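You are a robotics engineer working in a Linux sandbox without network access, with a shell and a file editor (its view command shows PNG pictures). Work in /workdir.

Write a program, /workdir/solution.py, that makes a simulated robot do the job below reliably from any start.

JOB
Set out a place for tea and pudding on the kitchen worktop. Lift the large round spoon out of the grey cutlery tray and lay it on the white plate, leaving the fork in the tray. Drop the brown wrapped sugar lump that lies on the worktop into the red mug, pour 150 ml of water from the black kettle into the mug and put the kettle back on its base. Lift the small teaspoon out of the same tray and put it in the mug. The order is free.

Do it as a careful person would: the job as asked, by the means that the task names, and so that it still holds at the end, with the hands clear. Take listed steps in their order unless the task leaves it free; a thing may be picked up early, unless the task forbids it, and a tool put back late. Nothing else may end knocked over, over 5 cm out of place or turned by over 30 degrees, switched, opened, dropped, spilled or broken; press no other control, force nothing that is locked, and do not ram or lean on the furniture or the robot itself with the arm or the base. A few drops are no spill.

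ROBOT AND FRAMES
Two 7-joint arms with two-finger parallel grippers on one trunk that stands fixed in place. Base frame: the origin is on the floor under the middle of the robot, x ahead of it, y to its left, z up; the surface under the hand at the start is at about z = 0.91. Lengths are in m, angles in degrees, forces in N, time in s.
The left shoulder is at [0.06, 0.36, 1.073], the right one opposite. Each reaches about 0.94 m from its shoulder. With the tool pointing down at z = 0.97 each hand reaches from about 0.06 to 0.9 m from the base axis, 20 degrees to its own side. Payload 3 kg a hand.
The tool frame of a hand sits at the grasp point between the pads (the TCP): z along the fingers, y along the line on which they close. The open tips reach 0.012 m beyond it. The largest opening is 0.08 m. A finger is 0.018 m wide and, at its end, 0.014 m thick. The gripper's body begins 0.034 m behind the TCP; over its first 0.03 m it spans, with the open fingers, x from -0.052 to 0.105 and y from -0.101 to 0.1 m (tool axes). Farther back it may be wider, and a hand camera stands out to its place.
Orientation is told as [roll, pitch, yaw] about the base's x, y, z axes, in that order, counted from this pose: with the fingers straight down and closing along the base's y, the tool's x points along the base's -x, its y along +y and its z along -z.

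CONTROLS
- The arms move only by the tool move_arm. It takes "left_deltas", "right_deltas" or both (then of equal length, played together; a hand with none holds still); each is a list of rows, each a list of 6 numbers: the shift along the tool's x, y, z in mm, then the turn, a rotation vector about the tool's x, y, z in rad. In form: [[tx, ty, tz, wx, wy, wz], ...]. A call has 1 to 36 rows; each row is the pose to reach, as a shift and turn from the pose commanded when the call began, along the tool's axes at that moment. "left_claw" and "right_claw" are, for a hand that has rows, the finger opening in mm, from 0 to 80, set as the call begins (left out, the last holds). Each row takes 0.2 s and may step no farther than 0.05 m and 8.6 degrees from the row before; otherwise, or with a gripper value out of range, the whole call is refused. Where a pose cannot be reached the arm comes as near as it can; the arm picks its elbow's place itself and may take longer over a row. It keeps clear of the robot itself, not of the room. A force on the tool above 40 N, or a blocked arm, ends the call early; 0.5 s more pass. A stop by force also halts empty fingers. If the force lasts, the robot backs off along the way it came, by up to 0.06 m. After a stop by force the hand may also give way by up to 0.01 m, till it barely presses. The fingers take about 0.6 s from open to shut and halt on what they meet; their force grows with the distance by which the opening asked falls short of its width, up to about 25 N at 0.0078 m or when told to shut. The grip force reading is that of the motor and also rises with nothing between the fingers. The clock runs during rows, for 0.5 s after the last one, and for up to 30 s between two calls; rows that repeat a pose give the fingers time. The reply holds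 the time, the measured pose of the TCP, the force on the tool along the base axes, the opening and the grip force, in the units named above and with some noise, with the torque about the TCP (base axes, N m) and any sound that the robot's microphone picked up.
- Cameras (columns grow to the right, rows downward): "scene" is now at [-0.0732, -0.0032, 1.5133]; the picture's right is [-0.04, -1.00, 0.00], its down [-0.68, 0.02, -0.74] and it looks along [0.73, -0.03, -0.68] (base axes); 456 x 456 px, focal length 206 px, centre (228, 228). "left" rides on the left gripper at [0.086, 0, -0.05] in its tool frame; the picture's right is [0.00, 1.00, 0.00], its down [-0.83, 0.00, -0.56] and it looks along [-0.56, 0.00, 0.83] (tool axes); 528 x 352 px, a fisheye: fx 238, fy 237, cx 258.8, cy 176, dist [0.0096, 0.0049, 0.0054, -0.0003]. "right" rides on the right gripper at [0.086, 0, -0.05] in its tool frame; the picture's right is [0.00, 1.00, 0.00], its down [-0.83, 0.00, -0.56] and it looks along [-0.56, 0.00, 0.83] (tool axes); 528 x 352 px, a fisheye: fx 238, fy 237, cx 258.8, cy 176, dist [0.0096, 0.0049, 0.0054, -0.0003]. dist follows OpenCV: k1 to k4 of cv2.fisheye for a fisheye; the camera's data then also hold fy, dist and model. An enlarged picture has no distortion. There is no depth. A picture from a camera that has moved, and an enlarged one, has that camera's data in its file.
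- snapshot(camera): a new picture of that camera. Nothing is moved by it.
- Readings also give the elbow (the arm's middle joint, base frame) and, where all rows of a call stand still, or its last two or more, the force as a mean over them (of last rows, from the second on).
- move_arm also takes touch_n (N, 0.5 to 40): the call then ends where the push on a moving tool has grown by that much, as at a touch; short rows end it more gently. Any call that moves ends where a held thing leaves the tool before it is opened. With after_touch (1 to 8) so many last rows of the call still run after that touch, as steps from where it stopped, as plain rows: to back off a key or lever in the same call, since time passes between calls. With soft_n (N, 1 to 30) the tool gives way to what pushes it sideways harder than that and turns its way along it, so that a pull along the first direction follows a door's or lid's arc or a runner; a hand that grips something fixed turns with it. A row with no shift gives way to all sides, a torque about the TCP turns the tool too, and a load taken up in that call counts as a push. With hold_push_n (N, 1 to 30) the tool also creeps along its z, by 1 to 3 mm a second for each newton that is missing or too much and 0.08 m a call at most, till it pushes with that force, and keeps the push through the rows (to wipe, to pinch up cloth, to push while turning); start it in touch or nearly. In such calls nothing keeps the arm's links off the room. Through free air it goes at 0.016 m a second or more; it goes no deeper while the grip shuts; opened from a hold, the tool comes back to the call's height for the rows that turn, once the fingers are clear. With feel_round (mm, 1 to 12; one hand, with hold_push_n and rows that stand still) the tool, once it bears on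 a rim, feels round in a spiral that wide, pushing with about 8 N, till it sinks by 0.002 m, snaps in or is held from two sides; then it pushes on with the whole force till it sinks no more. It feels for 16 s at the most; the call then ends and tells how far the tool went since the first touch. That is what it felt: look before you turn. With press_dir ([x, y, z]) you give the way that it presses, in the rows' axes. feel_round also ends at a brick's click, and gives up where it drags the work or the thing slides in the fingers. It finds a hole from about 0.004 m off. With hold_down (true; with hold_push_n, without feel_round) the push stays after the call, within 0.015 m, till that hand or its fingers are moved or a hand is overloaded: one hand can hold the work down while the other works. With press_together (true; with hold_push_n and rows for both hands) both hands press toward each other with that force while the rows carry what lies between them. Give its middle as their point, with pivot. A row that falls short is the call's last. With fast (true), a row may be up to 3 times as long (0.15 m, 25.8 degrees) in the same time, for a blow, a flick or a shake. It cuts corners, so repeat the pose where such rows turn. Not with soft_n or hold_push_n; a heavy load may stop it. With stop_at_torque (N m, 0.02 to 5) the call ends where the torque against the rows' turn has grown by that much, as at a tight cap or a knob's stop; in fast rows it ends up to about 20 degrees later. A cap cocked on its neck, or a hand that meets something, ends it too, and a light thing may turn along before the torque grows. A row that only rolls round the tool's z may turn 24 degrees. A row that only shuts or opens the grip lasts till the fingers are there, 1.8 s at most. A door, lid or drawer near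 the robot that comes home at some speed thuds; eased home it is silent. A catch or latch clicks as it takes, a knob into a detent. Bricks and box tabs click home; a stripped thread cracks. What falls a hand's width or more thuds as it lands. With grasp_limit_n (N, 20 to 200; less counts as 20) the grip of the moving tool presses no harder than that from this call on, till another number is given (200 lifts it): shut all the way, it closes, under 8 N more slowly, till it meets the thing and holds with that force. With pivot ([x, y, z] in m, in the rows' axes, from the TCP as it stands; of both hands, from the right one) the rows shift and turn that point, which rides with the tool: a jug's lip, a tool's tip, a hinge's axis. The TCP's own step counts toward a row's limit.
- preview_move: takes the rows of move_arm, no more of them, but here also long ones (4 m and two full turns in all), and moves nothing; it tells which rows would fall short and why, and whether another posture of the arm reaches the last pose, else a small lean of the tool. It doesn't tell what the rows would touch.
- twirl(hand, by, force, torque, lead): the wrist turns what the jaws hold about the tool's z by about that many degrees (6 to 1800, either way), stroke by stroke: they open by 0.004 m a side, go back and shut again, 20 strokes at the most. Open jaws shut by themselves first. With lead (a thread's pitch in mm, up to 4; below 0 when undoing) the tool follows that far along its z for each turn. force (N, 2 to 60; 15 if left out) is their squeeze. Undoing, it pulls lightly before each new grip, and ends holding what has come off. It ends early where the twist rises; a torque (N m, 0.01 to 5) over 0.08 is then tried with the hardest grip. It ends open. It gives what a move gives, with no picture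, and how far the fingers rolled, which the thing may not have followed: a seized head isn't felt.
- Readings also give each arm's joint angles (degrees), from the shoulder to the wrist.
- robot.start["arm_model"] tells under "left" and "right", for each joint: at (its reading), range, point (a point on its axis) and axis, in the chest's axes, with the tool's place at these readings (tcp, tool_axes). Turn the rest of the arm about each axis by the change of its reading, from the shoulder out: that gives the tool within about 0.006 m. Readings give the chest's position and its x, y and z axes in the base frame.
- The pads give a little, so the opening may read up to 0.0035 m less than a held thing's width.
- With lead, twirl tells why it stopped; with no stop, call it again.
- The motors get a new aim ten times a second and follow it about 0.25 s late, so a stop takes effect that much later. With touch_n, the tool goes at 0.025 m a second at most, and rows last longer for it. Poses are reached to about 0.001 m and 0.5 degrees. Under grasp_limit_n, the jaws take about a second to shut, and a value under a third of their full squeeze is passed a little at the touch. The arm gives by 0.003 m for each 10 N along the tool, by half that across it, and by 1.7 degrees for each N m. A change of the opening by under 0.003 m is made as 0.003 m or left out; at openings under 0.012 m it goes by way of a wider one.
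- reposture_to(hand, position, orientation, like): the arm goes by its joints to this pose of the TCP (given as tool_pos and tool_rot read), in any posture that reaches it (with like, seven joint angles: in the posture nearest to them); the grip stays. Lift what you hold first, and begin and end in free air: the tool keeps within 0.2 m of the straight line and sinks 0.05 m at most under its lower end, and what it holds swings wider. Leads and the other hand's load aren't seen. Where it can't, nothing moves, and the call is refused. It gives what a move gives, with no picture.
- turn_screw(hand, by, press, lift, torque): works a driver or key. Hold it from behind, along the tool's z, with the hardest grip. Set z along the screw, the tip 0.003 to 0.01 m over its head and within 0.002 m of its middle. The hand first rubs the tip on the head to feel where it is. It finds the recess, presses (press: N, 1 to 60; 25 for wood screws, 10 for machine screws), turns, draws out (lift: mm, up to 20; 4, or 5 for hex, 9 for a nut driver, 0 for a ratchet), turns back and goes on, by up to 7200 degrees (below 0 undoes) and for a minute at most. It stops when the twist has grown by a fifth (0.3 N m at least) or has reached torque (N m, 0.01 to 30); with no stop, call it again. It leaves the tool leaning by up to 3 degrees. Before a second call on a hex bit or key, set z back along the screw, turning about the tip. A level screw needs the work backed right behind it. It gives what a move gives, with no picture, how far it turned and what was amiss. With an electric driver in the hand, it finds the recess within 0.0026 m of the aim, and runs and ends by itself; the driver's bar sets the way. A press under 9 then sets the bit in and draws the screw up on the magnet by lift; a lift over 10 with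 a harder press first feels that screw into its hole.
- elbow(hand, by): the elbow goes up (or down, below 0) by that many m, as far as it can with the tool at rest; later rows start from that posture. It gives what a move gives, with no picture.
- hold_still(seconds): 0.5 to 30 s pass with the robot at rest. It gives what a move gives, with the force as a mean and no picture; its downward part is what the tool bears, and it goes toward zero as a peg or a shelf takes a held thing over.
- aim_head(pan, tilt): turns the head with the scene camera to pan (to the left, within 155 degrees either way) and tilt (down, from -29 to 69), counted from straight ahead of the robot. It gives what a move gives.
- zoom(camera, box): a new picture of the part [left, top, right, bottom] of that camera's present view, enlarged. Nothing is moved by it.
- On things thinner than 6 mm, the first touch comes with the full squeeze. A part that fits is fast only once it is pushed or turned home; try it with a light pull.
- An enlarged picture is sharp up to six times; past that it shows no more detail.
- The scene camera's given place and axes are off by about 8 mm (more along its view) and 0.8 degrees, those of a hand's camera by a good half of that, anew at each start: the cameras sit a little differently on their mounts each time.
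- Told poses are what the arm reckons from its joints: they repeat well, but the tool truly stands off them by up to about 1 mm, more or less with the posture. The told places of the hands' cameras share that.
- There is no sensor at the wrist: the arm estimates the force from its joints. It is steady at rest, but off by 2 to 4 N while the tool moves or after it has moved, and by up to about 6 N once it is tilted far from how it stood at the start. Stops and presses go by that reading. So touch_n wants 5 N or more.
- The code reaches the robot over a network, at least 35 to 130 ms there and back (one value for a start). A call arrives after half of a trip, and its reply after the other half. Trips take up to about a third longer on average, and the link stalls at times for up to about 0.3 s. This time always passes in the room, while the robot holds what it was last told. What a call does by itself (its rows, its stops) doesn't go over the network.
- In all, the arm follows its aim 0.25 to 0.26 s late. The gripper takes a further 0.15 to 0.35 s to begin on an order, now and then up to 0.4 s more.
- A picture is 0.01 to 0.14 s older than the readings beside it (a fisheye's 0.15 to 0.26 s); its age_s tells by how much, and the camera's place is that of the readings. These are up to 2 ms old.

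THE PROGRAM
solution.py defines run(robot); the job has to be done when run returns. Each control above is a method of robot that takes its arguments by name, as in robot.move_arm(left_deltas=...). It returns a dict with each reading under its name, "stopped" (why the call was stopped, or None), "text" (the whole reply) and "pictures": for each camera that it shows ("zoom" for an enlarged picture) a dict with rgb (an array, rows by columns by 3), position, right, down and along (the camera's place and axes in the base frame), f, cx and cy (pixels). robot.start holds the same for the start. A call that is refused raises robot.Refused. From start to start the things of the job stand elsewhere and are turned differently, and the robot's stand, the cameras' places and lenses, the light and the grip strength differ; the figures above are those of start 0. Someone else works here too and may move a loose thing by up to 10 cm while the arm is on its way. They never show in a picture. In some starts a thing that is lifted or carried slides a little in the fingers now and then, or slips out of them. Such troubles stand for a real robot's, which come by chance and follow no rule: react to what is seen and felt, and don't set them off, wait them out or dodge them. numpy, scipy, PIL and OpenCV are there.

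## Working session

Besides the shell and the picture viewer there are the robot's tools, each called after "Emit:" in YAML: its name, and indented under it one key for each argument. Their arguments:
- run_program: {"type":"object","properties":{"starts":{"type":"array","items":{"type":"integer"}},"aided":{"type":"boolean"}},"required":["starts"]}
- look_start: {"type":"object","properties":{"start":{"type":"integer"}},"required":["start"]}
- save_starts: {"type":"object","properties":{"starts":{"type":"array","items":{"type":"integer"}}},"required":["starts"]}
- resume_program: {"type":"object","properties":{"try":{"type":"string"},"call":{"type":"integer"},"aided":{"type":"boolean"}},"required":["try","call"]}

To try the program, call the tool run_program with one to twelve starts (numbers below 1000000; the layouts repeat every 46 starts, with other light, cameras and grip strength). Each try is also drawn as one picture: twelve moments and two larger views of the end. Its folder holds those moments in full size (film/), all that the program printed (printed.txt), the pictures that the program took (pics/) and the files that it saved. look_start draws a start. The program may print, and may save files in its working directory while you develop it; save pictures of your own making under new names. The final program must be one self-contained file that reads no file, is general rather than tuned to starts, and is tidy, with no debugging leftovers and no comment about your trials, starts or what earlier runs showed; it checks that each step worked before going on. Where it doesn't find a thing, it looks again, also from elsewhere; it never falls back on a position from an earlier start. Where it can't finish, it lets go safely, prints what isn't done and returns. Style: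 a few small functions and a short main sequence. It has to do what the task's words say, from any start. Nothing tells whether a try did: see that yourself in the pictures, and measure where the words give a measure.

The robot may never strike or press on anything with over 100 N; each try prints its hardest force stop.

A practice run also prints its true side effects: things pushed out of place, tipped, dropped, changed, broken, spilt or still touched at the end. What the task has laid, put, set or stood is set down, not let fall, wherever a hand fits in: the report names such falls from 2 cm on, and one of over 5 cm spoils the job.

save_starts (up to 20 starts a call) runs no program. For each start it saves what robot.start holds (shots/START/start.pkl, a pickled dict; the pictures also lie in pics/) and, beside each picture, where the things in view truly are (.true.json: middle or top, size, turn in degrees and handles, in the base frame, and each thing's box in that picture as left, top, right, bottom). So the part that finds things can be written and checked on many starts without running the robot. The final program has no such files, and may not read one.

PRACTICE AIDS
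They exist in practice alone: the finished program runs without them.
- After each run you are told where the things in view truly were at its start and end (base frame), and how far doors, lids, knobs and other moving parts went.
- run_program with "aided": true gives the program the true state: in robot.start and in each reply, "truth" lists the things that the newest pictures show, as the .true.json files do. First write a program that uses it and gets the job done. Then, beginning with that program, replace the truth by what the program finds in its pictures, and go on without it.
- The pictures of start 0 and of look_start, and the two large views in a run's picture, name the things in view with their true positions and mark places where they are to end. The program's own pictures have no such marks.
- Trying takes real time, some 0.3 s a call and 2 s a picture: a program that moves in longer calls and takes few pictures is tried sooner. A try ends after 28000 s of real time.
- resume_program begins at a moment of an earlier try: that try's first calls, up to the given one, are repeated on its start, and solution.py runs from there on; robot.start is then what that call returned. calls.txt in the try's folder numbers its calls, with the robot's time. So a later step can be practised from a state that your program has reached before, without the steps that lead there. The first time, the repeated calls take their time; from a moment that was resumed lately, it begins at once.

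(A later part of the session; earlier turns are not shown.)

```bash
cd /workdir; cat src/a_*.py src/b_*.py
```

```text
import warnings
from collections import namedtuple

import cv2
import numpy as np
from numpy.linalg import inv
from scipy import ndimage
from scipy.interpolate import PchipInterpolator
from scipy.spatial.transform import Rotation

warnings.filterwarnings('ignore', 'Gimbal lock')

RNG = np.random.default_rng(0)
TOP = 0.91                                       # height of the worktop
RIM = 0.092                                      # height of the mug

# Obstacles as boxes (x from, to, y from, to, z from, to, rounding of the upright edges) in the frame of what is named first.
# The room's origin lies under the worktop's back right corner, with x into the wall and y to the left.
BULK = {'room worktop': [(-0.61, 1, -2, 3, 0, TOP, 0)],
        'room walls': [(0, 1, -2, 3, 0, 3, 0), (-3, 1, 1.43, 3, 0, 3, 0)],
        'room cabinet': [(-0.595, 1, -2, 0, 0, 3, 0), (-0.635, 0, -2, -0.035, 0, 3, 0)],
        'room cupboards': [(-0.355, 1, -2, 3, 1.375, 3, 0), (-0.39, 0, 0.47, 0.5, 1.385, 1.62, 0), (-0.39, 0, 0.99, 1.14, 1.385, 1.62, 0)],
        'room tap': [(-0.3, 1, 0.95, 3, 0, 1.25, 0)],
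        'head': [(-0.1, -0.1, 0, 0, 0, 1.65, 0.12)],
        'mug': [(0, 0, 0, 0, -1, 0.092, 0.04), (0.04, 0.072, 0, 0, -1, 0.08, 0.007)],
        'plate': [(0, 0, 0, 0, -1, 0.024, 0.095)],
        'handle': [(0.03, 0.055, 0, 0, 0.09, 0.117, 0.006)],          # the teaspoon's, where it stands out of the mug
        'sugar': [(-0.017, 0.017, -0.011, 0.011, -1, 0.022, 0)],
        'tray': [(-0.113, 0.113, y, y, -1, 0.03, 0.002) for y in (-0.106, 0, 0.106)]
        + [(x, x, -0.106, 0.106, -1, 0.03, 0.002) for x in (-0.113, 0.113)],
        'base': [(0, 0, 0, 0, -1, 0, 0.087)],
        'kettle': [(0, 0, 0, 0, -1, 0.15, 0.075), (0, 0, 0, 0, -1, 0.215, 0.058), (-0.01, -0.01, 0, 0, -1, 0.238, 0.013),
                   (0.054, 0.054, -0.093, -0.093, -1, 0.03, 0.02)],
        'kettle handle': [(0.05, 0.12, 0, 0, -1, 0.205, 0.012)]}

# The gripper as balls (x, y, z, radius) in the tool frame: palm, body, side box, camera, its arm, flange.
GRIPPER = ([(0, y, -0.056, 0.023) for y in np.linspace(-0.08, 0.08, 7)]
           + [(0, y, -0.085, 0.029) for y in np.linspace(-0.075, 0.075, 5)]
           + [(-0.036, 0, -0.055, 0.024), (0.092, 0, -0.063, 0.022), (0.055, 0, -0.078, 0.012), (0, 0, -0.13, 0.048)])


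# Poses of the tool, one array of candidates for each stop, and the loads (points in the tool frame) taken on at some stops.
Path = namedtuple('Path', 'poses cost loads', defaults=(0, {}))


class Failed(Exception):
    """A step did not work."""


def search(score, low, high, count=200, rounds=20, first=1000):
    """Evolves values between low and high toward the highest score. Gives the best values and their score."""
    values = RNG.uniform(low, high, (first, len(low)))
    elite, scores = values[:0], []
    for _ in range(rounds):
        scores = np.concatenate([scores, *map(score, np.array_split(values, len(values) // 400 + 1))])
        order = np.argsort(-scores)[:count // 5]
        elite, scores = np.vstack([elite, values])[order], scores[order]
        a, b, c = elite[RNG.integers(len(elite), size=(3, count))]
        values = np.clip(a + RNG.uniform(0.05, 0.8, (count, 1)) * (b - c), low, high)
    return elite[0], scores[0]


# ---------------------------------------------------------------- poses (4 x 4 matrices, or arrays of them)

def frame(rotation, position):
    shape = np.broadcast_shapes(np.shape(rotation)[:-2], np.shape(position)[:-1])
    pose = np.zeros(shape + (4, 4))
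    pose[..., :3, :3], pose[..., :3, 3], pose[..., 3, 3] = rotation, position, 1
    return pose


def shift(x=0, y=0, z=0):
    return frame(np.eye(3), np.stack(np.broadcast_arrays(x, y, z), -1))


def turn(axis, degrees):
    angles = np.reshape(degrees, (-1, 1)).astype(float)
    return frame(Rotation.from_euler(axis, angles, degrees=True).as_matrix().reshape(np.shape(degrees) + (3, 3)), np.zeros(3))


def tool(heading, lean=0, spin=0):
    """The fingers lean from straight down toward a heading; with spin 0 the camera trails, with 180 it leads."""
    return turn('z', heading) @ turn('y', 180 - np.asarray(lean)) @ turn('z', spin)


def place(pose, points):
    return np.asarray(points) @ np.swapaxes(pose[..., :3, :3], -1, -2) + pose[..., None, :3, 3]


def spot(pose):
    return pose[..., :3, 3]


def heading_of(pose):
    return np.degrees(np.arctan2(pose[..., 1, 0], pose[..., 0, 0]))


def wrap(degrees):
    return (degrees + 180) % 360 - 180


def rotvec(a, b):
    """The turn from pose a to pose b, about the base's axes."""
    change = b[..., :3, :3] @ np.swapaxes(a[..., :3, :3], -1, -2)
    return Rotation.from_matrix(change.reshape(-1, 3, 3)).as_rotvec().reshape(change.shape[:-1])


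def blend(a, b, share):
    part = rotvec(a, b) * share
    change = Rotation.from_rotvec(part.reshape(-1, 3)).as_matrix().reshape(part.shape + (3,))
    return frame(change @ a[..., :3, :3], spot(a) + (spot(b) - spot(a)) * share)


def between(a, b, steps):
    return [blend(a, b, (i + 1) / steps) for i in range(steps)]


# ---------------------------------------------------------------- free space

def beyond(a, b):
    """Signed distance from a corner, from the distances beyond its two faces."""
    return np.sqrt(np.maximum(a, 0) ** 2 + np.maximum(b, 0) ** 2) + np.minimum(np.maximum(a, b), 0)


def distance(poses, points, but=()):
    """From points to the nearest of the obstacles whose poses are known."""
    columns = np.float32(points.reshape(-1, 3).T)
    gaps = [np.ones_like(columns[0])]
    for name, boxes in BULK.items():
        pose = poses.get(name.split()[0])
        if pose is not None and not name.startswith(tuple(but)):
            x, y, z = np.float32(pose[:3, :3].T) @ (columns - np.float32(pose[:3, 3:]))
            for x0, x1, y0, y1, z0, z1, rounding in boxes:
                aside = beyond(np.maximum(x0 - x, x - x1), np.maximum(y0 - y, y - y1))
                gaps.append(beyond(aside - rounding, np.maximum(z0 - z, z - z1)))
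    return np.min(gaps, 0).reshape(points.shape[:-1])


def least_gap(a, b, reach):
    """Between two sets of balls whose radii add up to reach."""
    a, b = np.float32(a), np.float32(b)
    squares = np.einsum('...i,...i', a, a)[..., None] + np.einsum('...i,...i', b, b)[..., None, :] - 2 * a @ np.swapaxes(b, -1, -2)
    return (np.sqrt(np.abs(squares)) - np.float32(reach)).reshape(*a.shape[:-2], -1).min(-1)


def fingers(opening):
    """Points of the fingers at an opening (mm), a little short of their tips so that these may touch what a thing lies on."""
    half = opening / 2000
    return np.array([(x, side * (half + y), z) for side in (-1, 1) for x, y, z in (
        (-0.005, 0.012, 0.002), (0.005, 0.012, 0.002), (0, 0.024, -0.026))])


# ---------------------------------------------------------------- an arm

class Arm:
    """One arm: its kinematics, a model of its bulk, and moves that are checked against the free space."""

    def __init__(self, robot, hand, poses, readings):
        self.robot, self.hand, self.poses, self.readings = robot, hand, poses, readings
        self.other, self.rest, self.parked = None, self.q, True
        self.load = fingers(80)                  # points of the fingers and of what they hold, in the tool frame
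        self.trail = None                        # the poses passed since the fingers shut
        model, chest = robot.start['arm_model'][hand], np.array(robot.start['chest position'])
        self.at = np.array(model['at'])
        self.low, self.high = np.array(model['range']).T
        self.low[:2] = -80, -58                  # beyond these, the elbow comes too near the trunk
        self.points = p = np.array(model['point']) + chest
        self.axes = np.array(model['axis']) / np.linalg.norm(model['axis'], axis=1)[:, None]
        self.skew = np.cross(np.eye(3), self.axes[:, None])
        self.tcp = frame(Rotation.from_matrix(np.transpose(model['tool_axes'])).as_matrix(), model['tcp'] + chest)
        side = 1 if hand == 'right' else -1
        ahead, across, down = self.axes[4] * side, self.axes[5] * side, self.tcp[:3, 2]
        offset = p[6] - p[5] - down * ((p[6] - p[5]) @ down)
        balls = [(0, p[1] - (0, 0, z), 0.085) for z in (0, 0.12, 0.24)]
        balls += [(2, p[1] + (p[2] - p[1]) * t, 0.06) for t in (0.35, 0.6, 0.8)]
        balls += [(3, p[3] + self.axes[3] * t, 0.058) for t in (-0.055, 0, 0.055)]
        balls += [(4, p[4] - ahead * t + across * u, r) for t, u, r in (
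            (0.33, 0, 0.057), (0.27, 0, 0.057), (0.21, 0, 0.057), (0.15, 0.055, 0.05), (0.08, 0.08, 0.046), (0, 0.075, 0.057))]
        balls += [(5, p[4] + offset * t - down * u, 0.054) for t, u in ((0, 0), (0.5, 0.01), (1, 0.03), (1, -0.025))]
        balls += [(6, place(self.tcp, [ball[:3]])[0], ball[3]) for ball in GRIPPER + [(0, -0.06 * side, -0.125, 0.032)]]
        self.link, self.centres, self.radii = (np.array(column) for column in zip(*balls))

    def read(self, name):
        return np.array(self.readings[f'{self.hand}_{name}'])

    @property
    def q(self):
        return self.read('joint angles')

    @property
    def pose(self):
        rotation = Rotation.from_euler('xyz', self.read('tool_rot'), degrees=True).as_matrix()
        return frame(rotation, self.read('tool_pos')) @ tool(0)

    # kinematics, for any array of postures

    def links(self, q):
        angle = np.radians(q - self.at)[..., None, None]
        rotation = np.eye(3) + np.sin(angle) * self.skew + (1 - np.cos(angle)) * (self.skew @ self.skew)
        links = frame(rotation, self.points - (rotation @ self.points[..., None])[..., 0])
        for i in range(1, 7):
            links[..., i, :, :] = links[..., i - 1, :, :] @ links[..., i, :, :]
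        return links

    def forward(self, q):
        return self.links(q)[..., 6, :, :] @ self.tcp

    def balls(self, q):
        links = self.links(q)
        return np.concatenate([place(links[..., i, :, :], self.centres[self.link == i]) for i in range(7)], -2)

    def solve(self, pose, q, rounds):
        """Damped least-motion steps toward the pose, as the arm itself takes them. Gives the posture and its miss."""
        for _ in range(rounds):
            links = self.links(q)
            now = links[..., 6, :, :] @ self.tcp
            axes = (links[..., :3, :3] @ self.axes[..., None])[..., 0]
            points = (links[..., :3, :3] @ self.points[..., None])[..., 0] + spot(links)
            miss = np.concatenate([spot(pose) - spot(now), 0.3 * rotvec(now, pose)], -1)
            jacobian = np.concatenate([np.cross(axes, spot(now)[..., None, :] - points), 0.3 * axes], -1)
            square = np.swapaxes(jacobian, -1, -2) @ jacobian + 4e-4 * np.eye(6)
            step = np.degrees(jacobian @ np.linalg.solve(square, miss[..., None]))[..., 0]
            q = np.clip(q + step / np.maximum(1, np.abs(step).max(-1, keepdims=True) / 20), self.low, self.high)
        return q, np.linalg.norm(miss, axis=-1)

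    def clearance(self, q, load, but=()):
        """The least gaps of the arm (to the room, the things, the parked other arm and its own upper part) and of its load."""
        balls = self.balls(q)
        moving, far, near = np.sum(self.link < 2), np.sum(self.link < 6), np.sum(self.link < 4)
        room = (distance(self.poses, balls[..., moving:, :], but) - self.radii[moving:]).min(-1)
        other = least_gap(balls, self.other.balls(self.other.rest), self.radii[:, None] + self.other.radii)
        own = least_gap(balls[..., far:, :], balls[..., :near, :], self.radii[far:, None] + self.radii[:near])
        return np.minimum(room, np.minimum(other, own) - 0.02), distance(self.poses, place(self.forward(q), load), but).min(-1)

    def rate(self, path, q, but=()):
        """Plays candidate paths through. The merit grows with clearance and joint slack, and is below 0 where they fail."""
        ease, fault, travel, load = [], 0, 0, self.load
        for i, pose in enumerate(path.poses):
            last, (q, miss), load = q, self.solve(pose, q, 4), path.loads.get(i, load)
            slack = np.minimum(q - self.low, self.high - q - (0, 0, 0, 3, 0, 0, 0)).min(-1) / 1000
            margins = np.stack([*self.clearance(q, load, but), slack], -1)
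            ease.append(np.minimum(margins, (0.04, 0.02, 0.02)))
            fault = np.maximum.reduce(np.broadcast_arrays(fault, 0.004 - margins.min(-1), miss - 0.002))
            travel = travel + np.linalg.norm(q - last, axis=-1)
        merit = 1 + 5 * (np.min(ease, 0) + np.mean(ease, 0) / 2).sum(-1) - path.cost - travel * 1e-4
        return np.where(fault > 0, -fault, merit)

    def plan(self, path, bounds=(), onward=False, but=(), effort=1):
        """Searches a family of paths, begun in any elbow-up posture or onward from the present one.
        Gives the merit, the path's values and its first posture."""
        postures = [self.q] * 2 if onward else [(-60, -40, -110, 30, -155, -20, -200), (130, 70, 110, 160, 155, 120, 110)]
        low, high = np.hstack([np.reshape(bounds, (-1, 2)).T, postures])

        def score(values):
            candidates = path(*values.T[:-7])
            q = values[:, -7:]
            if not onward:
                q[:] = self.solve(candidates.poses[0], q, 16)[0]
            return self.rate(candidates, q, but) - np.linalg.norm(q - self.q, axis=1) * 2.5e-4

        found, merit = search(score, low, high, 100, int(7 * effort), int(400 * effort))
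        return merit, found[:-7], found[-7:]

    # moves

    def note(self, reply):
        self.readings.update(reply)
        return reply['stopped']

    def move(self, *poses, step=0.03, swing=6, rest=0, **options):
        """Straight moves through the poses, in rows no longer than step (m) and swing (degrees). Tells of a stop."""
        rows = [self.pose]
        for pose in poses:
            size = max(np.linalg.norm(spot(pose) - spot(rows[-1])) / step, np.degrees(np.linalg.norm(rotvec(rows[-1], pose))) / swing)
            rows += between(rows[-1], pose, max(1, int(np.ceil(size))))
        rows = rows[1:] + rows[-1:] * rest
        for part in np.array_split(rows, -(-len(rows) // 36)):
            start = self.pose
            local = inv(start) @ part
            options[f'{self.hand}_deltas'] = np.hstack([1000 * spot(local), rotvec(np.eye(4), local)]).tolist()
            stopped = self.note(self.robot.move_arm(**options))
            if self.trail is not None:
                self.trail += [start, *part[:np.linalg.norm(part - self.pose, axis=(1, 2)).argmin()]]
            if stopped:
                return stopped

    def go(self, *poses, **options):
        stopped = self.move(*poses, **options)
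        if stopped:
            raise Failed(stopped)

    def touch(self, pose):
        """Feels its way to a pose, and eases off where it meets something. Tells whether it did."""
        stopped = self.move(pose, step=0.0015, swing=1, touch_n=6)
        if stopped:
            self.go(shift(z=0.0008) @ self.pose)
        return bool(stopped)
< truncated lines 298-301 >
...self.hand}_claw': float(opening)}))
        self.load, self.trail = fingers(opening), None if opening else []
        return self.read('width')

    def route(self, goal, shortest):
        """Postures that lead to the goal with room to spare: a tree of ways grows from each end until the two meet."""
        ends = np.array([self.q, goal])
        gaps = np.minimum(*self.clearance(ends, self.load)) - 0.006
        low, high = np.maximum(ends.min(0) - 70, self.low + 8), np.minimum(ends.max(0) + 70, self.high - 8)

        def free(a, b, room):
            q = np.linspace(a, b, 4 + int(np.abs(b - a).max() / 3), axis=-2)
            wanted = np.minimum(room, (gaps + np.linalg.norm(q[..., None, :] - ends, axis=-1) * 8e-4).min(-1))
            return (np.minimum(*self.clearance(q, self.load)) > wanted).all(-1)

        def nearest(tree, postures):
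            tips = np.array([way[-1] for way in tree])
            index = np.linalg.norm(postures[:, None] - tips, axis=2).argmin(1)
            return [tree[i] for i in index], tips[index]

        if shortest and free(*ends, 0.035):
            return [goal]
        trees = [[(end,)] for end in ends]
        for count, room in enumerate(np.linspace(0.035, 0.012, 200)):
            tree, aims = trees[count % 2], RNG.uniform(low, high, (30, 7))
            ways, tips = nearest(tree, aims)
            steps = tips + (aims - tips) * RNG.uniform(8, 45, (30, 1)) / np.linalg.norm(aims - tips, axis=1, keepdims=True)
            steps = np.clip(steps, self.low, self.high)
            grown = np.flatnonzero(free(tips, steps, room))
            tree += [(*ways[i], steps[i]) for i in grown]
            others, tips = nearest(trees[1 - count % 2], steps)
            for i in sorted(grown, key=lambda i: np.linalg.norm(steps[i] - tips[i]))[:3]:
                if free(steps[i], tips[i], room):
                    way, stops = np.array([*ways[i], steps[i], *others[i][::-1]])[::(-1) ** count], []
                    while len(way) > 1:
                        way = way[max(1, np.flatnonzero(free(way[0], way, room) & shortest).max(initial=0)):]
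                        stops.append(way[0])
                    return stops
        raise Failed(f'the {self.hand} arm finds no free way')

    def travel(self, goal):
        """Goes to a posture by the joints, in legs short enough for the arm to keep to the planned line."""
        self.other.park()
        self.parked = False
        for attempt in range(5):
            try:
                for stop in self.route(goal, attempt < 2):
                    for q in np.linspace(self.q, stop, 2 + int(np.abs(stop - self.q).max() // (30 if attempt else 70)))[1:]:
                        pose = self.forward(q) @ tool(0)
                        angles = Rotation.from_matrix(pose[:3, :3]).as_euler('xyz', degrees=True)
                        stopped = self.note(self.robot.reposture_to(hand=self.hand, position=spot(pose).tolist(),
                                                                    orientation=angles.tolist(), like=q.tolist()))
                        if stopped:
                            raise Failed(stopped)
                return
            except self.robot.Refused:
                continue
        raise Failed(f'the {self.hand} arm refuses its way')

    def park(self):
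        if not self.parked:
            self.travel(self.rest)
            self.parked = True

    def clear_out(self):
        """Draws back from the cupboards, and goes to rest beside the trunk, out of the other arm's way and the head's view."""
        self.go(shift(*self.poses['room'][:3, :2] @ (-0.07, 0.025)) @ self.pose, step=0.02)
        side = 1 if self.hand == 'left' else -1
        _, _, rest = self.plan(lambda x, y, z, heading: Path([shift(x, side * y, z) @ tool(heading)], (x - y + 0.5) / 4),
                               [(0.25, 0.4), (0.25, 0.55), (1.2, 1.3), (-40, 40)])
        self.travel(rest)
        self.rest, self.parked = rest, True


# ---------------------------------------------------------------- shapes: points with outward normals

def joined(*shapes):
    return tuple(np.concatenate(parts) for parts in zip(*shapes))


def moved(pose, shape):
    return place(pose, shape[0]), shape[1] @ pose[:3, :3].T


def edge(a, b, normal, count=8):
    share = (np.arange(count)[:, None] + 0.5) / count
    return np.array(a) + np.subtract(b, a) * share, np.tile(np.array(normal, float), (count, 1))


def ring(radius, z, side=1):
    normals = turn('z', np.arange(0, 360, 8))[:, :3, 0]
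    return normals * radius + (0, 0, z), normals * side


def oblong(x, y, z):
    sides = joined(edge((x, -y, z), (x, y, z), (1, 0, 0)), edge((-x, y, z), (x, y, z), (0, 1, 0)))
    return joined(sides, moved(turn('z', 180), sides))


def curve(knots, spacing=2.5):
    """A smooth line through (x, z) knots given in mm, with its outside on the right."""
    way = np.cumsum(np.linalg.norm(np.diff(knots, axis=0, prepend=knots[:1]), axis=1))
    line, steps = PchipInterpolator(way, knots), np.arange(0, way[-1], spacing)
    (x, z), (dx, dz) = line(steps).T / 1000, line(steps, 1).T
    return np.stack([x, 0 * x, z], -1), np.stack([dz, 0 * x, -dx], -1) / np.hypot(dx, dz)[:, None]


def lathe(x, profile):
    outline = curve(profile)
    return joined(*[moved(shift(x / 1000) @ pose, outline) for pose in turn('z', np.arange(0, 360, 4))])


def tube(radius, knots):
    line, across = curve(knots)
    normals = [np.cos(angle) * across + (0, np.sin(angle), 0) for angle in np.radians(np.arange(0, 360, 4))]
    return joined(*[(line + radius / 1000 * normal, normal) for normal in normals])


def cutlery(end, neck, head):
    """The outline of a piece of cutlery that lies along x, from the places (m) of its handle's end and neck, and its head."""
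    sides = [edge((end, side * 0.0056, 0), (neck, side * 0.0037, 0), (0, side, 0), 10) for side in (-1, 1)]
    return moved(shift(z=0.004), joined(head, *sides, edge((end, -0.004, 0), (end, 0.004, 0), (-1, 0, 0), 6)))


def bowl(middle, length, width):
    around, radii = turn('z', np.arange(-150, 151, 12))[:, :3, 0], np.array([length / 2, width / 2, 1])
    return around * radii + (middle, 0, 0), around / radii / np.linalg.norm(around / radii, axis=1)[:, None]


TINES = joined(*[edge((a, side * b, 0), (c, side * d, 0), (x, side * y, 0), 4) for side in (-1, 1) for a, b, c, d, x, y in (
    (0.031, 0.004, 0.044, 0.0113, -0.5, 0.87), (0.045, 0.0115, 0.085, 0.0108, 0, 1), (0.059, 0, 0.059, 0.009, 1, 0))])

JUG = joined(lathe(0, [(74.3, 20), (71.9, 75), (68.5, 136), (61, 166), (52.3, 189), (41.4, 203.4)]),
             lathe(0, [(40.7, 205.8), (42.7, 207.8), (40, 210.3), (30, 212.9), (17, 215.2), (0, 217.9)]))
KNOB = lathe(-10, [(4.9, 219), (4.9, 223.9), (10.2, 227.7), (11.9, 231.2), (8, 235.4), (0, 236.2)])
HANDLE = tube(10.8, [(52, 193.7), (80, 193), (98.3, 187), (109.8, 173), (112, 156), (117.7, 90), (114.7, 66.5), (102, 52), (80, 40)])

# How a thing looks: the feature that is higher inside its outline than outside, the shape, whether that is a
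# solid's surface or a fixed outline, how far (m) to both sides it is read, and the least score that counts as seen.
Model = namedtuple('Model', 'feature shape solid depth least')
MODELS = {
    'pads': Model('dark', joined(*[edge((0.009, side * 0.048, -0.0052), end, normal) for side in (-1, 1) for end, normal in (
        ((0.009, side * 0.048, 0.011), (0, side, 0)), ((-0.009, side * 0.048, -0.0052), (0, 0, -1)))]), False, 0.002, 0.6),
    'room': Model('dark', joined(edge((0, 0.01, TOP), (0, 0.75, TOP), (1, 0, 0), 40),
                                 edge((-0.58, 0, TOP), (-0.02, 0, TOP), (0, -1, 0), 40),
                                 edge((-0.61, 0.01, TOP - 0.03), (-0.61, 0.9, TOP - 0.03), (-1, 0, -1), 20)), False, 0.008, 0.2),
    'tray': Model('light', oblong(0.115, 0.1075, 0.03), False, 0.008, 0.4),
    'plate': Model('light', ring(0.094, 0.021), False, 0.006, 0.55),
    'mug': Model('red', joined(ring(0.0356, RIM, -1), ring(0.0397, RIM), *[
        edge((0.047, side * 0.006, 0.07), (0.075, side * 0.006, 0.06), (0, side, 0)) for side in (-1, 1)]), False, 0.003, 0.38),
    'mug body': Model('red', lathe(0, [(30, 0), (39, 4), (39, 50), (39, 90)]), True, 0.012, 0.3),
    'mug inside': Model('light', ring(0.0356, RIM), False, 0.003, 0.4),
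    'sugar': Model('brown', oblong(0.017, 0.011, 0.009), False, 0.005, 0.45),
    'spoon': Model('colour', cutlery(-0.094, 0.035, bowl(0.0655, 0.061, 0.037)), False, 0.003, 0.68),
    'teaspoon': Model('colour', cutlery(-0.0635, 0.025, bowl(0.046, 0.042, 0.025)), False, 0.003, 0.74),
    'fork': Model('colour', cutlery(-0.094, 0.031, TINES), False, 0.003, 0.68),
    'kettle': Model('colour', joined(JUG, KNOB, HANDLE), True, 0.002, 0.56),
    'kettle body': Model('dark', JUG, True, 0.006, 0.3),
}


# ---------------------------------------------------------------- pictures

class Picture:
    """A picture with its camera, and the colour features that tell the things apart."""

    def __init__(self, data, correction=np.eye(4)):
        axes = Rotation.from_matrix(np.transpose([data['right'], data['down'], data['along']])).as_matrix()
        self.camera = frame(axes, data['position']) @ correction
        self.focus, self.centre = np.array([data['f'], data.get('fy', data['f'])]), np.array([data['cx'], data['cy']])
        self.dist = data['dist'] if data.get('model') == 'fisheye' else None
        self.rgb = cv2.GaussianBlur(np.float32(data['rgb']), (0, 0), 0.7)
        r, g, b = np.moveaxis(np.log(self.rgb + 12), -1, 0)
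        red, yellow = (tint - np.median(tint[g < 5]) for tint in (r - g, g - b))
        brown = np.clip(12 * np.minimum(red - 0.06, yellow), 0, 2) * (ndimage.maximum_filter(red, 7) < 0.6)
        self.features = {'light': 2 * g, 'dark': -3 * g, 'red': np.clip(4 * red - 0.8, 0, 2), 'brown': brown,
                         'colour': np.stack([3 * g, 12 * (r - b), 12 * (g - b)], -1)}

    def project(self, points):
        local = (points - spot(self.camera)) @ self.camera[:3, :3]
        aside = np.linalg.norm(local[..., :2], axis=-1, keepdims=True) + 1e-9
        angle = np.arctan2(aside, local[..., 2:])
        radius = np.tan(np.minimum(angle, 1.5)) if self.dist is None else angle * np.polyval([*self.dist[::-1], 1], angle ** 2)
        return self.centre + self.focus * local[..., :2] / aside * radius

    def sample(self, image, points):
        """The image's values at a table of points of the room; NaN out of view."""
        return cv2.remap(image, np.float32(self.project(points)), None, cv2.INTER_LINEAR, borderValue=(np.nan,) * 4)

    def hide(self, feature, points):
        cv2.fillPoly(self.features[feature], [np.int32(self.project(points))], (np.nan,) * 3)

    def outline(self, model, pose):
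        """A model's outline; for a solid, the points at which the camera's rays graze it."""
        points, normals = model.shape
        if not model.solid:
            return points, normals
        rays = points - spot(inv(pose) @ self.camera)
        away = np.linalg.norm(rays, axis=1)
        grazing = np.flatnonzero(np.abs((rays * normals).sum(1)) < 0.035 * away)
        pixels = self.project(place(pose, points[grazing]))
        kept = grazing[np.unique(pixels // (np.ptp(pixels, axis=0).max() / 90), axis=0, return_index=True)[1]]
        return points[kept], normals[kept] * away[kept, None] * 1000 / self.focus[0]

    def contrast(self, feature, outline, poses, depth):
        """For each pose of an outline, how clearly (up to 1) the feature drops across it."""
        points, normals = outline
        offsets = np.array([1, 0.4, 0.15])[:, None, None] * depth * normals
        inner, outer = (self.sample(self.features[feature], place(poses, (points + side * offsets).reshape(-1, 3))) for side in (-1, 1))
        step = inner - outer if inner.ndim == 2 else np.linalg.norm(inner - outer, axis=-1)
        return np.nan_to_num(step / (0.7 + np.abs(step))).mean(1)


def varied(values):
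    """Poses from rows of a shift along x, y, z (m) and turns about z, y, x (degrees)."""
    return frame(Rotation.from_euler('ZYX', values[:, 3:], degrees=True).as_matrix(), values[:, :3])


def fit(pictures, name, pose, reach, about=np.eye(4), depth=None, first=600):
    """The pose within reach (as for varied, about a point of the model) at which a model matches best, and its score."""
    model, reach = MODELS[name], np.pad(np.array(reach, float), (0, 6 - len(reach)))
    outlines = [picture.outline(model, pose) for picture in pictures]

    def score(values):
        poses = pose @ about @ varied(values) @ inv(about)
        return np.mean([picture.contrast(model.feature, outline, poses, depth or model.depth)
                        for picture, outline in zip(pictures, outlines)], 0)

    values, merit = search(score, -reach, reach, 150, 22, first)
    return pose @ about @ varied(values[None])[0] @ inv(about), merit


def best(findings):
    return max(findings, key=lambda found: found[1])


def scan(picture, name, pose, reach, step):
    """Tries a flat outline at every step within reach (x, y) of a pose and at every turn, on a view from above.
    Gives the pose whose outline runs best along the picture's edges, and a score that is 1 at best."""
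    model = MODELS[name]
    points, normals = model.shape
    margin = int(np.linalg.norm(points[:, :2], axis=1).max() / step) + 2
    nx, ny = (int(side / step) for side in reach)
    x, y = np.mgrid[-nx - margin:nx + margin + 1, -ny - margin:ny + margin + 1] * step
    plan = picture.sample(picture.features[model.feature], place(pose, np.stack([x, y, 0 * x + np.median(points[:, 2])], -1)))
    slope = sum(unit * ndimage.gaussian_filter(np.atleast_3d(plan), (1, 1, 0), order) for unit, order in ((1, (1, 0, 0)), (1j, (0, 1, 0))))
    power = plan.ndim - 1                        # the slopes of a colour are squared, since their sign tells nothing
    field = np.nan_to_num((-slope) ** power).sum(-1)
    field = np.complex64(field / (np.abs(field) + 0.1 ** power))
    found = []
    for angle in np.linspace(0, 360, 4 * margin, endpoint=False):
        spots, across = moved(turn('z', angle), model.shape)
        cells, weights = np.int32(np.round(spots[:, :2] / step)) + margin, np.complex64((across @ (1, -1j, 0)) ** power)
        scores = sum(field[i:i + 2 * nx + 1, j:j + 2 * ny + 1] * weight for (i, j), weight in zip(cells, weights)).real / len(cells)
        i, j = np.unravel_index(scores.argmax(), scores.shape)
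        found.append((scores[i, j], (i - nx) * step, (j - ny) * step, angle))
    merit, x, y, angle = max(found)
    return pose @ shift(x, y) @ turn('z', angle), merit


def correction(data, name, pose, reach):
    """How a camera truly sits on its mount, from where it shows a model whose pose is known."""
    picture = Picture(data)
    seen, _ = fit([picture], name, pose, reach, about=inv(pose) @ picture.camera, first=4000)
    return inv(picture.camera) @ pose @ inv(seen) @ picture.camera
```

```bash
cd /workdir; sed -n 295,303p src/a_motion.py; cat src/c_*.py src/d_*.py
```

```text
        if stopped:
            self.go(shift(z=0.0008) @ self.pose)
        return bool(stopped)

    def grip(self, opening):
        """Sets the fingers (mm) and gives the width that they reach (m)."""
        self.note(self.robot.move_arm(**{f'{self.hand}_deltas': [[0] * 6] * 3, f'{self.hand}_claw': float(opening)}))
        self.load, self.trail = fingers(opening), None if opening else []
        return self.read('width')


# ---------------------------------------------------------------- the kitchen as the robot knows it

CAMERA = shift(0.086, 0, -0.05) @ turn('y', -26)         # a hand's camera in the tool frame; z is the middle of its free view
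SEAT = 0.926                                             # height of the kettle's underside on its base
LEVELS = dict.fromkeys(('spoon', 'teaspoon'), (0.913, 0.921, 0.93, 0.94))


def apart(a, b):
    return np.linalg.norm((spot(a) - spot(b))[..., :2], axis=-1)


def viewing(point, heading, lean, spin, away):
    """The tool's pose at which its camera looks at a point."""
    return shift(*point) @ tool(heading, lean, spin) @ shift(z=-away) @ inv(CAMERA)


def locate(picture, name, point, reach):
    """Where a close picture shows a thing near a point, and how clearly."""
    pose, score = best(scan(picture, name, shift(*point[:2], z), (reach, reach), 0.0015) for z in LEVELS.get(name, [TOP]))
    if name == 'spoon' and MODELS[name].least < score < scan(picture, 'fork', pose, (0.01, 0.01), 0.0015)[1]:
        picture.hide('colour', place(pose @ shift(0.06), ring(0.035, 0)[0]))
        return locate(picture, name, point, reach)
    return fit([picture], name, pose, (0.003, 0.003, 0.006 * (name in LEVELS), 5))[0], score


def locate_kettle(pictures, points):
    """Where pictures show the standing kettle near one of the points, and how clearly."""
    rough = [fit(pictures, 'kettle body', shift(x, y, SEAT), (0.12, 0.12), depth=0.012)[0] for x, y, _ in points]
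    body, _ = best(fit(pictures, 'kettle body', pose, (0.025, 0.025), first=100) for pose in rough)
    pose, _ = best(fit(pictures, 'kettle', body @ turn('z', angle), (0.01, 0.01, 0, 5), first=100) for angle in range(0, 360, 10))
    return fit(pictures, 'kettle', pose, (0.003, 0.003, 0, 2))


class Kitchen:
    """Keeps the poses of the room and the things up to date from pictures, and picks the arm for a move."""

    def __init__(self, robot):
        self.robot, self.readings, self.poses = robot, dict(robot.start), {'head': np.eye(4)}
        self.volume = 0                          # of the water in the mug (ml)
        left, right = self.arms = [Arm(robot, hand, self.poses, self.readings) for hand in ('left', 'right')]
        left.other, right.other = right, left
        self.corrections = {'scene': np.eye(4)}
        for arm in self.arms:
            self.corrections[arm.hand] = correction(robot.start['pictures'][arm.hand], 'pads', arm.pose, (0.012, 0.012, 0.014, 1.5))

    def get_ready(self):
        """Finds the room, sends the arms to rest and sets the head's camera true. Tells whether it has."""
        hands = [self.photo(arm.hand) for arm in self.arms]
        room, _ = fit([self.photo('scene')], 'room', shift(1), (0.4, 0.8, 0, 70), depth=0.066, first=20000)
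        room, _ = fit(hands, 'room', room, (0.07, 0.07, 0, 4), depth=0.03)
        self.poses['room'], score = fit(hands, 'room', room, (0.015, 0.015, 0, 1.5))
        if score < MODELS['room'].least:
            raise Failed('the worktop is not seen')
        for arm in self.arms:
            arm.clear_out()
        self.corrections['scene'] = correction(self.snapshot('scene'), 'room', self.poses['room'], (0, 0, 0, 2, 2, 2))
        return True

    def snapshot(self, camera):
        self.readings.update(self.robot.hold_still(seconds=0.5))
        return self.robot.snapshot(camera=camera)['pictures'][camera]

    def photo(self, camera, points=None):
        """A picture taken at rest; with points, enlarged to the part that shows them."""
        picture = Picture(self.snapshot(camera), self.corrections[camera])
        if points is None:
            return picture
        pixels, size = picture.project(points), picture.rgb.shape[1::-1]
        box = np.clip([pixels.min(0) - 8, pixels.max(0) + 8], [(0, 0), (30, 30)], [np.subtract(size, 30), size])
        return Picture(self.robot.zoom(camera=camera, box=box.ravel().astype(int).tolist())['pictures']['zoom'], self.corrections[camera])

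    def park(self):
        for arm in self.arms:
            arm.park()

    def survey(self):
        """Parks the arms and finds the things roughly, with the head. A closer measure is kept as long as it agrees."""
        self.park()
        room = self.poses['room']
        picture = self.photo('scene', place(room, [(x, y, z) for x in (-0.61, 0) for y in (0, 0.85) for z in (TOP, TOP + 0.2)]))
        middle, reach = room @ shift(-0.3, 0.45, TOP), (0.3, 0.45)
        found = {name: scan(picture, name, middle, reach, 0.0025) for name in ('plate', 'tray', 'sugar')}
        found['mug'] = scan(picture, 'mug inside', fit([picture], 'mug body', middle, reach, first=6000)[0], (0.08, 0.08), 0.003)
        if 'kettle' not in self.poses:
            found['kettle'] = locate_kettle([picture], place(room, [(x, y, 0) for x in (-0.45, -0.21) for y in (0.15, 0.35, 0.55, 0.75)]))
        for name, (pose, score) in found.items():
            if score > MODELS[name].least and (name not in self.poses or apart(pose, self.poses[name]) > 0.025):
                self.poses[name] = pose

    def sees(self, picture, name, near=None, reach=0.13):
        """Measures a thing in a close picture, near a point or its last place. Tells whether it is there."""
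        pose, score = locate(picture, name, spot(self.poses[name]) if near is None else near, reach)
        if score > MODELS[name].least:
            self.poses[name] = pose
        return score > MODELS[name].least

    def stays(self, picture, name):
        """Tells whether a thing, which may be partly hidden, is still in its place."""
        here, anywhere = (locate(picture, name, spot(self.poses[name]), reach)[1] for reach in (0.009, 0.12))
        return here > max(0.15, anywhere - 0.15)

    def choose(self, task, path, bounds, but=(), effort=2, busy=None):
        """Plans a family of paths for both arms, or onward for the busy one, and tries harder while the best is poor.
        Gives its values, its first posture and its arm."""
        plans = []
        for more in (1, 2, 4):
            plans += [(arm, *arm.plan(path, bounds, arm is busy, but, effort * more)) for arm in ([busy] if busy else self.arms)]
            arm, merit, values, q = best(plans)
            if merit > 1.2:
                break
        if merit < 0:
            raise Failed(f'no arm can {task}')
        return values, q, arm

    def view(self, point, headings=(-180, 180), leans=(0, 30), aways=(0.2, 0.26), wish=0):
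        """Brings a hand's camera before a point, looking as nearly along the wished heading as it can. Gives its picture."""
        ahead = heading_of(self.poses['room'])

        def path(heading, lean, spin, away):
            return Path([viewing(point, ahead + heading, lean, spin, away)], lean / 500 + np.abs(heading - wish) * (wish != 0) / 200)

        _, q, arm = self.choose('get a view', path, [headings, leans, (-180, 180), aways], effort=0.6)
        arm.travel(q)
        return self.photo(arm.hand)

    def find(self, name, hint=None):
        """Looks closely at where a thing (or the one that hints at it) was last seen, then all over the worktop. Gives the picture."""
        known = [spot(self.poses[thing]) for thing in (name, hint) if thing in self.poses]
        sweep = place(self.poses['room'], [(x, y, TOP) for x in (-0.49, -0.3) for y in (0.14, 0.38, 0.62)])
        for point in [*known, *sweep]:
            try:
                picture = self.view(point + (0, 0, 0.07 * (name == 'mug')))
            except Failed:
                continue
            if self.sees(picture, name, point, 0.15):
                if hint in self.poses:
                    self.sees(picture, hint, reach=0.022)
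                return picture
        raise Failed(f'the {name} is nowhere to be seen')


# ---------------------------------------------------------------- taking and bringing

BOW = [(-0.12, 0.12), (-0.12, 0.12)]                     # how far a carry may stray from the straight line


def hop(start, goal, bow):
    """Poses that lead from the start to the goal along a bowed line."""
    return [shift(*np.multiply(bow, np.sin(np.pi * share))) @ blend(start, goal, share) for share in np.linspace(0, 1, 8)]


def on_tips(lean):
    """The tool's pose over a point that its fingertips just touch."""
    return shift(z=0.0114 * np.cos(np.radians(lean)) + 0.009 * np.abs(np.sin(np.radians(lean)))) @ tool(0, lean)


# How to handle a thing. grasp(*values) gives the tool's pose in the thing's frame and a cost; delivery(start, grasp, *values)
# gives the way to a stop with a view of the target, the rest of the way and a cost. Each has the bounds of its values.
Handling = namedtuple('Handling', 'name target opening widths hull grasp grasp_bounds delivery delivery_bounds')


def carrying(how, start, grasp, values):
    way, rest, cost = how.delivery(start, grasp, *values)
    detour = sum(np.linalg.norm(spot(b) - spot(a), axis=-1) for a, b in zip(way, way[1:])) - apart(way[0], way[-1])
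    hull = place(inv(grasp), how.hull)
    loads = {0: np.concatenate([hull, np.broadcast_to(fingers(0), hull.shape[:-2] + (6, 3))], -2), len(way): fingers(0)}
    return Path(way + rest + [rest[-1] @ shift(z=-0.1)], cost + detour / 2, loads)


def passable(kitchen, how):
    """What is no obstacle to the handling of a thing: itself, and the plate if it lies there."""
    poses = kitchen.poses
    return [how.name] + ['plate'] * int('plate' in poses and apart(poses['plate'], poses[how.name]) < 0.085)


def take(kitchen, how):
    """Grips a thing in a way that lets the same arm deliver it. Gives that arm and the tool's pose in the thing's frame."""
    def path(*values):
        grasp, cost = how.grasp(*values[:len(how.grasp_bounds)])
        start = kitchen.poses[how.name] @ grasp
        onward = carrying(how, start, grasp, values[len(how.grasp_bounds):])
        loads = {0: fingers(how.opening), **{stop + 3: load for stop, load in onward.loads.items()}}
        return Path([start @ shift(z=-0.1), start @ shift(z=-0.035), start] + onward.poses, cost + onward.cost, loads)

    values, q, arm = kitchen.choose(f'handle the {how.name}', path, how.grasp_bounds + how.delivery_bounds, passable(kitchen, how))
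    *approach, start = path(*values).poses[:3]
    arm.travel(q)
    arm.grip(how.opening)
    for pose in approach:
        arm.go(pose, step=0.015)
        if not kitchen.stays(kitchen.photo(arm.hand), how.name):
            raise Failed(f'the {how.name} has been moved')
    arm.touch(start)
    if not how.widths[0] < arm.grip(0) < how.widths[1]:
        raise Failed(f'the fingers missed the {how.name}')
    return arm, inv(kitchen.poses[how.name]) @ arm.pose


def bring(kitchen, how, arm, grasp):
    """Carries the held thing until the target is seen where the plan expects it. Gives the rest of the way."""
    for _ in range(4):
        values, *_ = kitchen.choose(f'carry the {how.name} on', lambda *values: carrying(how, arm.pose, grasp, values),
                                    how.delivery_bounds, passable(kitchen, how), 1, arm)
        way, rest, _ = how.delivery(arm.pose, grasp, *values)
        arm.go(*way, step=0.02)
        if arm.read('width') < how.widths[0]:
            raise Failed(f'the {how.name} has slipped out')
        picture = kitchen.photo(arm.hand)
        if how.target is None or kitchen.stays(picture, how.target):
            return rest
        if not kitchen.sees(picture, how.target):
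            break
    raise Failed(f'the {how.target} has been moved')


def release(arm, opening, back=0.1):
    arm.grip(opening)
    arm.go(arm.pose @ shift(z=-back), step=0.012)


# ---------------------------------------------------------------- sugar and spoons

def drop_sugar(kitchen):
    def grasp(heading, lean, ahead):
        askew = (heading + 45) % 90 - 45
        pose = turn('z', heading) @ shift(ahead, 0, 0.001) @ on_tips(lean)
        return pose, (askew / 70) ** 2 + (lean / 80) ** 2 + 12 * np.abs(ahead)

    def delivery(start, grasp, heading, lean, *bow):
        over = shift(*spot(kitchen.poses['mug'])) @ shift(z=RIM + 0.018) @ tool(heading, lean)
        return hop(shift(z=0.035) @ start, over @ shift(z=-0.06), bow), [over], 0

    how = Handling('sugar', 'mug', 60, (0.008, 0.042), np.array([(0, 0, 0.008)]),
                   grasp, [(-180, 180), (-32, 32), (-0.016, 0.016)], delivery, [(-180, 180), (-20, 10), *BOW, (0, 0.06)])
    kitchen.find('sugar')
    arm, held = take(kitchen, how)
    arm.go(*bring(kitchen, how, arm, held), step=0.015)
    release(arm, 45)
    del kitchen.poses['sugar']


def sugar_in_mug(kitchen):
    """Looks into the mug, and tells whether a part of its inside is browner than the rest."""
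    picture = kitchen.find('mug')
    mouth = np.array([ring(radius, RIM)[0] for radius in np.arange(0.002, 0.029, 0.002)])
    r, g, _ = np.moveaxis(picture.sample(picture.rgb + 1, place(kitchen.poses['mug'], mouth)), -1, 0)
    most, usual = np.nanpercentile(np.log(r / g), (97, 50))
    log('brown', most - usual)
    return most - usual > 0.075


def lay_spoon(kitchen):
    """Carries the spoon low and lengthwise, so that it spans the gap between the tray and the plate."""
    def grasp(along, aside, lean, flip):
        pose = shift(along, aside, -0.006) @ on_tips(lean) @ turn('z', 180 * (flip > 0))
        return pose, (lean / 40) ** 2 + 8 * np.abs(along - 0.015) + 15 * np.abs(aside)

    def delivery(start, grasp, heading, *bow):
        laid = shift(*spot(kitchen.poses['plate'])) @ turn('z', heading) @ shift(-0.012, 0, 0.016) @ turn('y', 4) @ grasp
        lifted, course = shift(z=0.041) @ start, spot(laid) - spot(start)
        turning = between(lifted, frame(laid[..., :3, :3], spot(lifted)), 4)
        askew = np.sin(np.radians(heading) - np.arctan2(course[..., 1], course[..., 0]))
        return [lifted, *turning[:-1], *hop(turning[-1], shift(z=0.033) @ laid, bow)], [shift(z=0.016) @ laid], 0.2 * askew ** 2

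    how = Handling('spoon', 'plate', 36, (0.002, 0.016), np.array([(x, 0, 0.006) for x in np.linspace(-0.094, 0.096, 9)]),
                   grasp, [(-0.06, 0.022), (-0.01, 0.01), (-10, 10), (-1, 1)], delivery, [(-180, 180), *BOW])
    kitchen.find('spoon', 'tray')
    arm, held = take(kitchen, how)
    arm.go(*bring(kitchen, how, arm, held), step=0.01)
    arm.touch(shift(z=-0.02) @ arm.pose)
    release(arm, 36)


def spoon_on_plate(kitchen):
    picture = kitchen.find('plate')
    spoon, score = locate(picture, 'spoon', spot(kitchen.poses['plate']), 0.04)
    log('on plate', score, apart(spoon, kitchen.poses['plate']))
    return score > 0.55 and apart(spoon, kitchen.poses['plate']) < 0.037


def stand_teaspoon(kitchen):
    """Stands the teaspoon in the mug, with its handle away from where the fingers pinch the rim."""
    poses = kitchen.poses

    def grasp(along, aside, lean):
        return shift(along, aside, -0.006) @ on_tips(lean) @ turn('z', 180), 8 * np.abs(along + 0.042) + 15 * np.abs(aside) - lean / 200

    def delivery(start, grasp, heading, pitch, *bow):
        mug = shift(*spot(poses['mug'])) @ turn('z', heading)

        def tip_at(ahead, height, pitch):
            return mug @ shift(ahead, 0, height) @ turn('y', pitch) @ shift(-0.067) @ grasp

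        rest = [tip_at(0.03, RIM + 0.03, 45), tip_at(0.005, RIM + 0.02, pitch), tip_at(0.01, 0.06, pitch), tip_at(0.015, 0.022, pitch)]
        crowding = np.maximum(0.05 - apart(mug @ shift(-0.037), poses.get('pinch', np.eye(4))), 0)
        return hop(shift(z=0.045) @ start, tip_at(0.075, RIM + 0.05, 15), bow), rest, 8 * crowding

    how = Handling('teaspoon', 'mug', 28, (0.002, 0.016), np.array([(x, 0, 0.006) for x in np.linspace(-0.063, 0.067, 7)]),
                   grasp, [(-0.054, -0.03), (-0.007, 0.007), (0, 25)], delivery, [(-180, 180), (70, 85), *BOW, (0, 0.06)])
    kitchen.find('teaspoon', 'tray')
    arm, held = take(kitchen, how)
    arm.go(*bring(kitchen, how, arm, held), step=0.012, swing=4)
    arm.touch(shift(z=-0.012) @ arm.pose)
    release(arm, 28)


def teaspoon_in_mug(kitchen):
    """Looks at the mug from above, and tells whether the teaspoon's handle hides a part of the red rim."""
    picture, mug = kitchen.find('mug'), kitchen.poses['mug']
    rim = place(mug @ turn('z', np.arange(0, 360, 2)), [(radius, 0, RIM) for radius in (0.036, 0.0375, 0.039)])
    red = ndimage.uniform_filter1d(picture.sample(picture.features['red'], rim).max(1), 4, mode='wrap')
    log('rim', red.min(), np.median(red), red.argmin() * 2)
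    if red.min() < 0.2 * np.median(red):
        kitchen.poses['handle'] = mug @ turn('z', 2 * red.argmin())
        return True


# ---------------------------------------------------------------- the mug

def move_mug(kitchen):
    """Pinches the mug by its rim and carries it, just clear of the worktop and unturned, to its goal."""
    poses = kitchen.poses

    def grasp(azimuth, lean, flip):
        pose = turn('z', azimuth) @ shift(0.037, 0, RIM - 0.008) @ tool(90 * np.sign(flip), lean)
        hand = np.array(GRIPPER + [(0, y, -0.015, 0.015) for y in (-0.025, 0.025)])
        gaps = distance(riding, place(poses['mug'] @ pose, hand[:, :3])) - hand[:, 3]
        return pose, (lean / 80) ** 2 + 60 * np.maximum(0.012 - gaps.min(-1), 0)

    def delivery(start, grasp, x, y, *bow):
        down = shift(x, y) @ frame(poses['mug'][:3, :3], spot(poses['goal'])) @ grasp
        return hop(shift(z=0.006) @ start, shift(z=0.006) @ down, bow), [down], 4 * np.hypot(x, y)

    hull = np.concatenate([ring(0.03, 0.012)[0][::5], [(0.072, 0, 0.03)]])
    how = Handling('mug', None, 30, (0.001, 0.012), hull, grasp, [(45, 315), (-40, 40), (-1, 1)], delivery, [(-0.02, 0.02)] * 2 + BOW)
    riding = {'handle': poses.pop('handle', None)}
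    arm, held = take(kitchen, how)
    poses.setdefault('home', poses['mug'])
    arm.touch(shift(z=-0.002) @ bring(kitchen, how, arm, held)[0])
    poses['mug'], poses['pinch'] = arm.pose @ inv(held), arm.pose
    release(arm, 30)


def mug_at_goal(kitchen):
    teaspoon_in_mug(kitchen)
    return apart(kitchen.poses['mug'], kitchen.poses.get('goal', np.eye(4))) < 0.036


def fetch_mug(kitchen):
    """Brings the mug to a free place near the front of the worktop, between the two arms."""
    poses = kitchen.poses
    kitchen.find('mug')
    x, y = np.mgrid[-0.55:-0.38:0.005, 0.1:0.4:0.005].reshape(2, -1)
    places = frame(poses['mug'][:3, :3], spot(poses['room'] @ shift(x, y, TOP)))
    free = distance(poses, place(places, [(0, 0, 0.01), (0.04, 0, 0.01)]), ['room worktop', 'mug', 'handle']).min(1)
    poses['goal'] = places[np.argmax(5 * np.minimum(free, 0.07) - np.hypot(x + 0.5, y - 0.3))]
    if apart(poses['mug'], poses['goal']) > 0.02:
        move_mug(kitchen)


def return_mug(kitchen):
    poses = kitchen.poses
    teaspoon_in_mug(kitchen)
    poses['goal'] = poses.get('home', poses['mug'])
    if apart(poses['mug'], poses['goal']) > 0.02:
        move_mug(kitchen)
```

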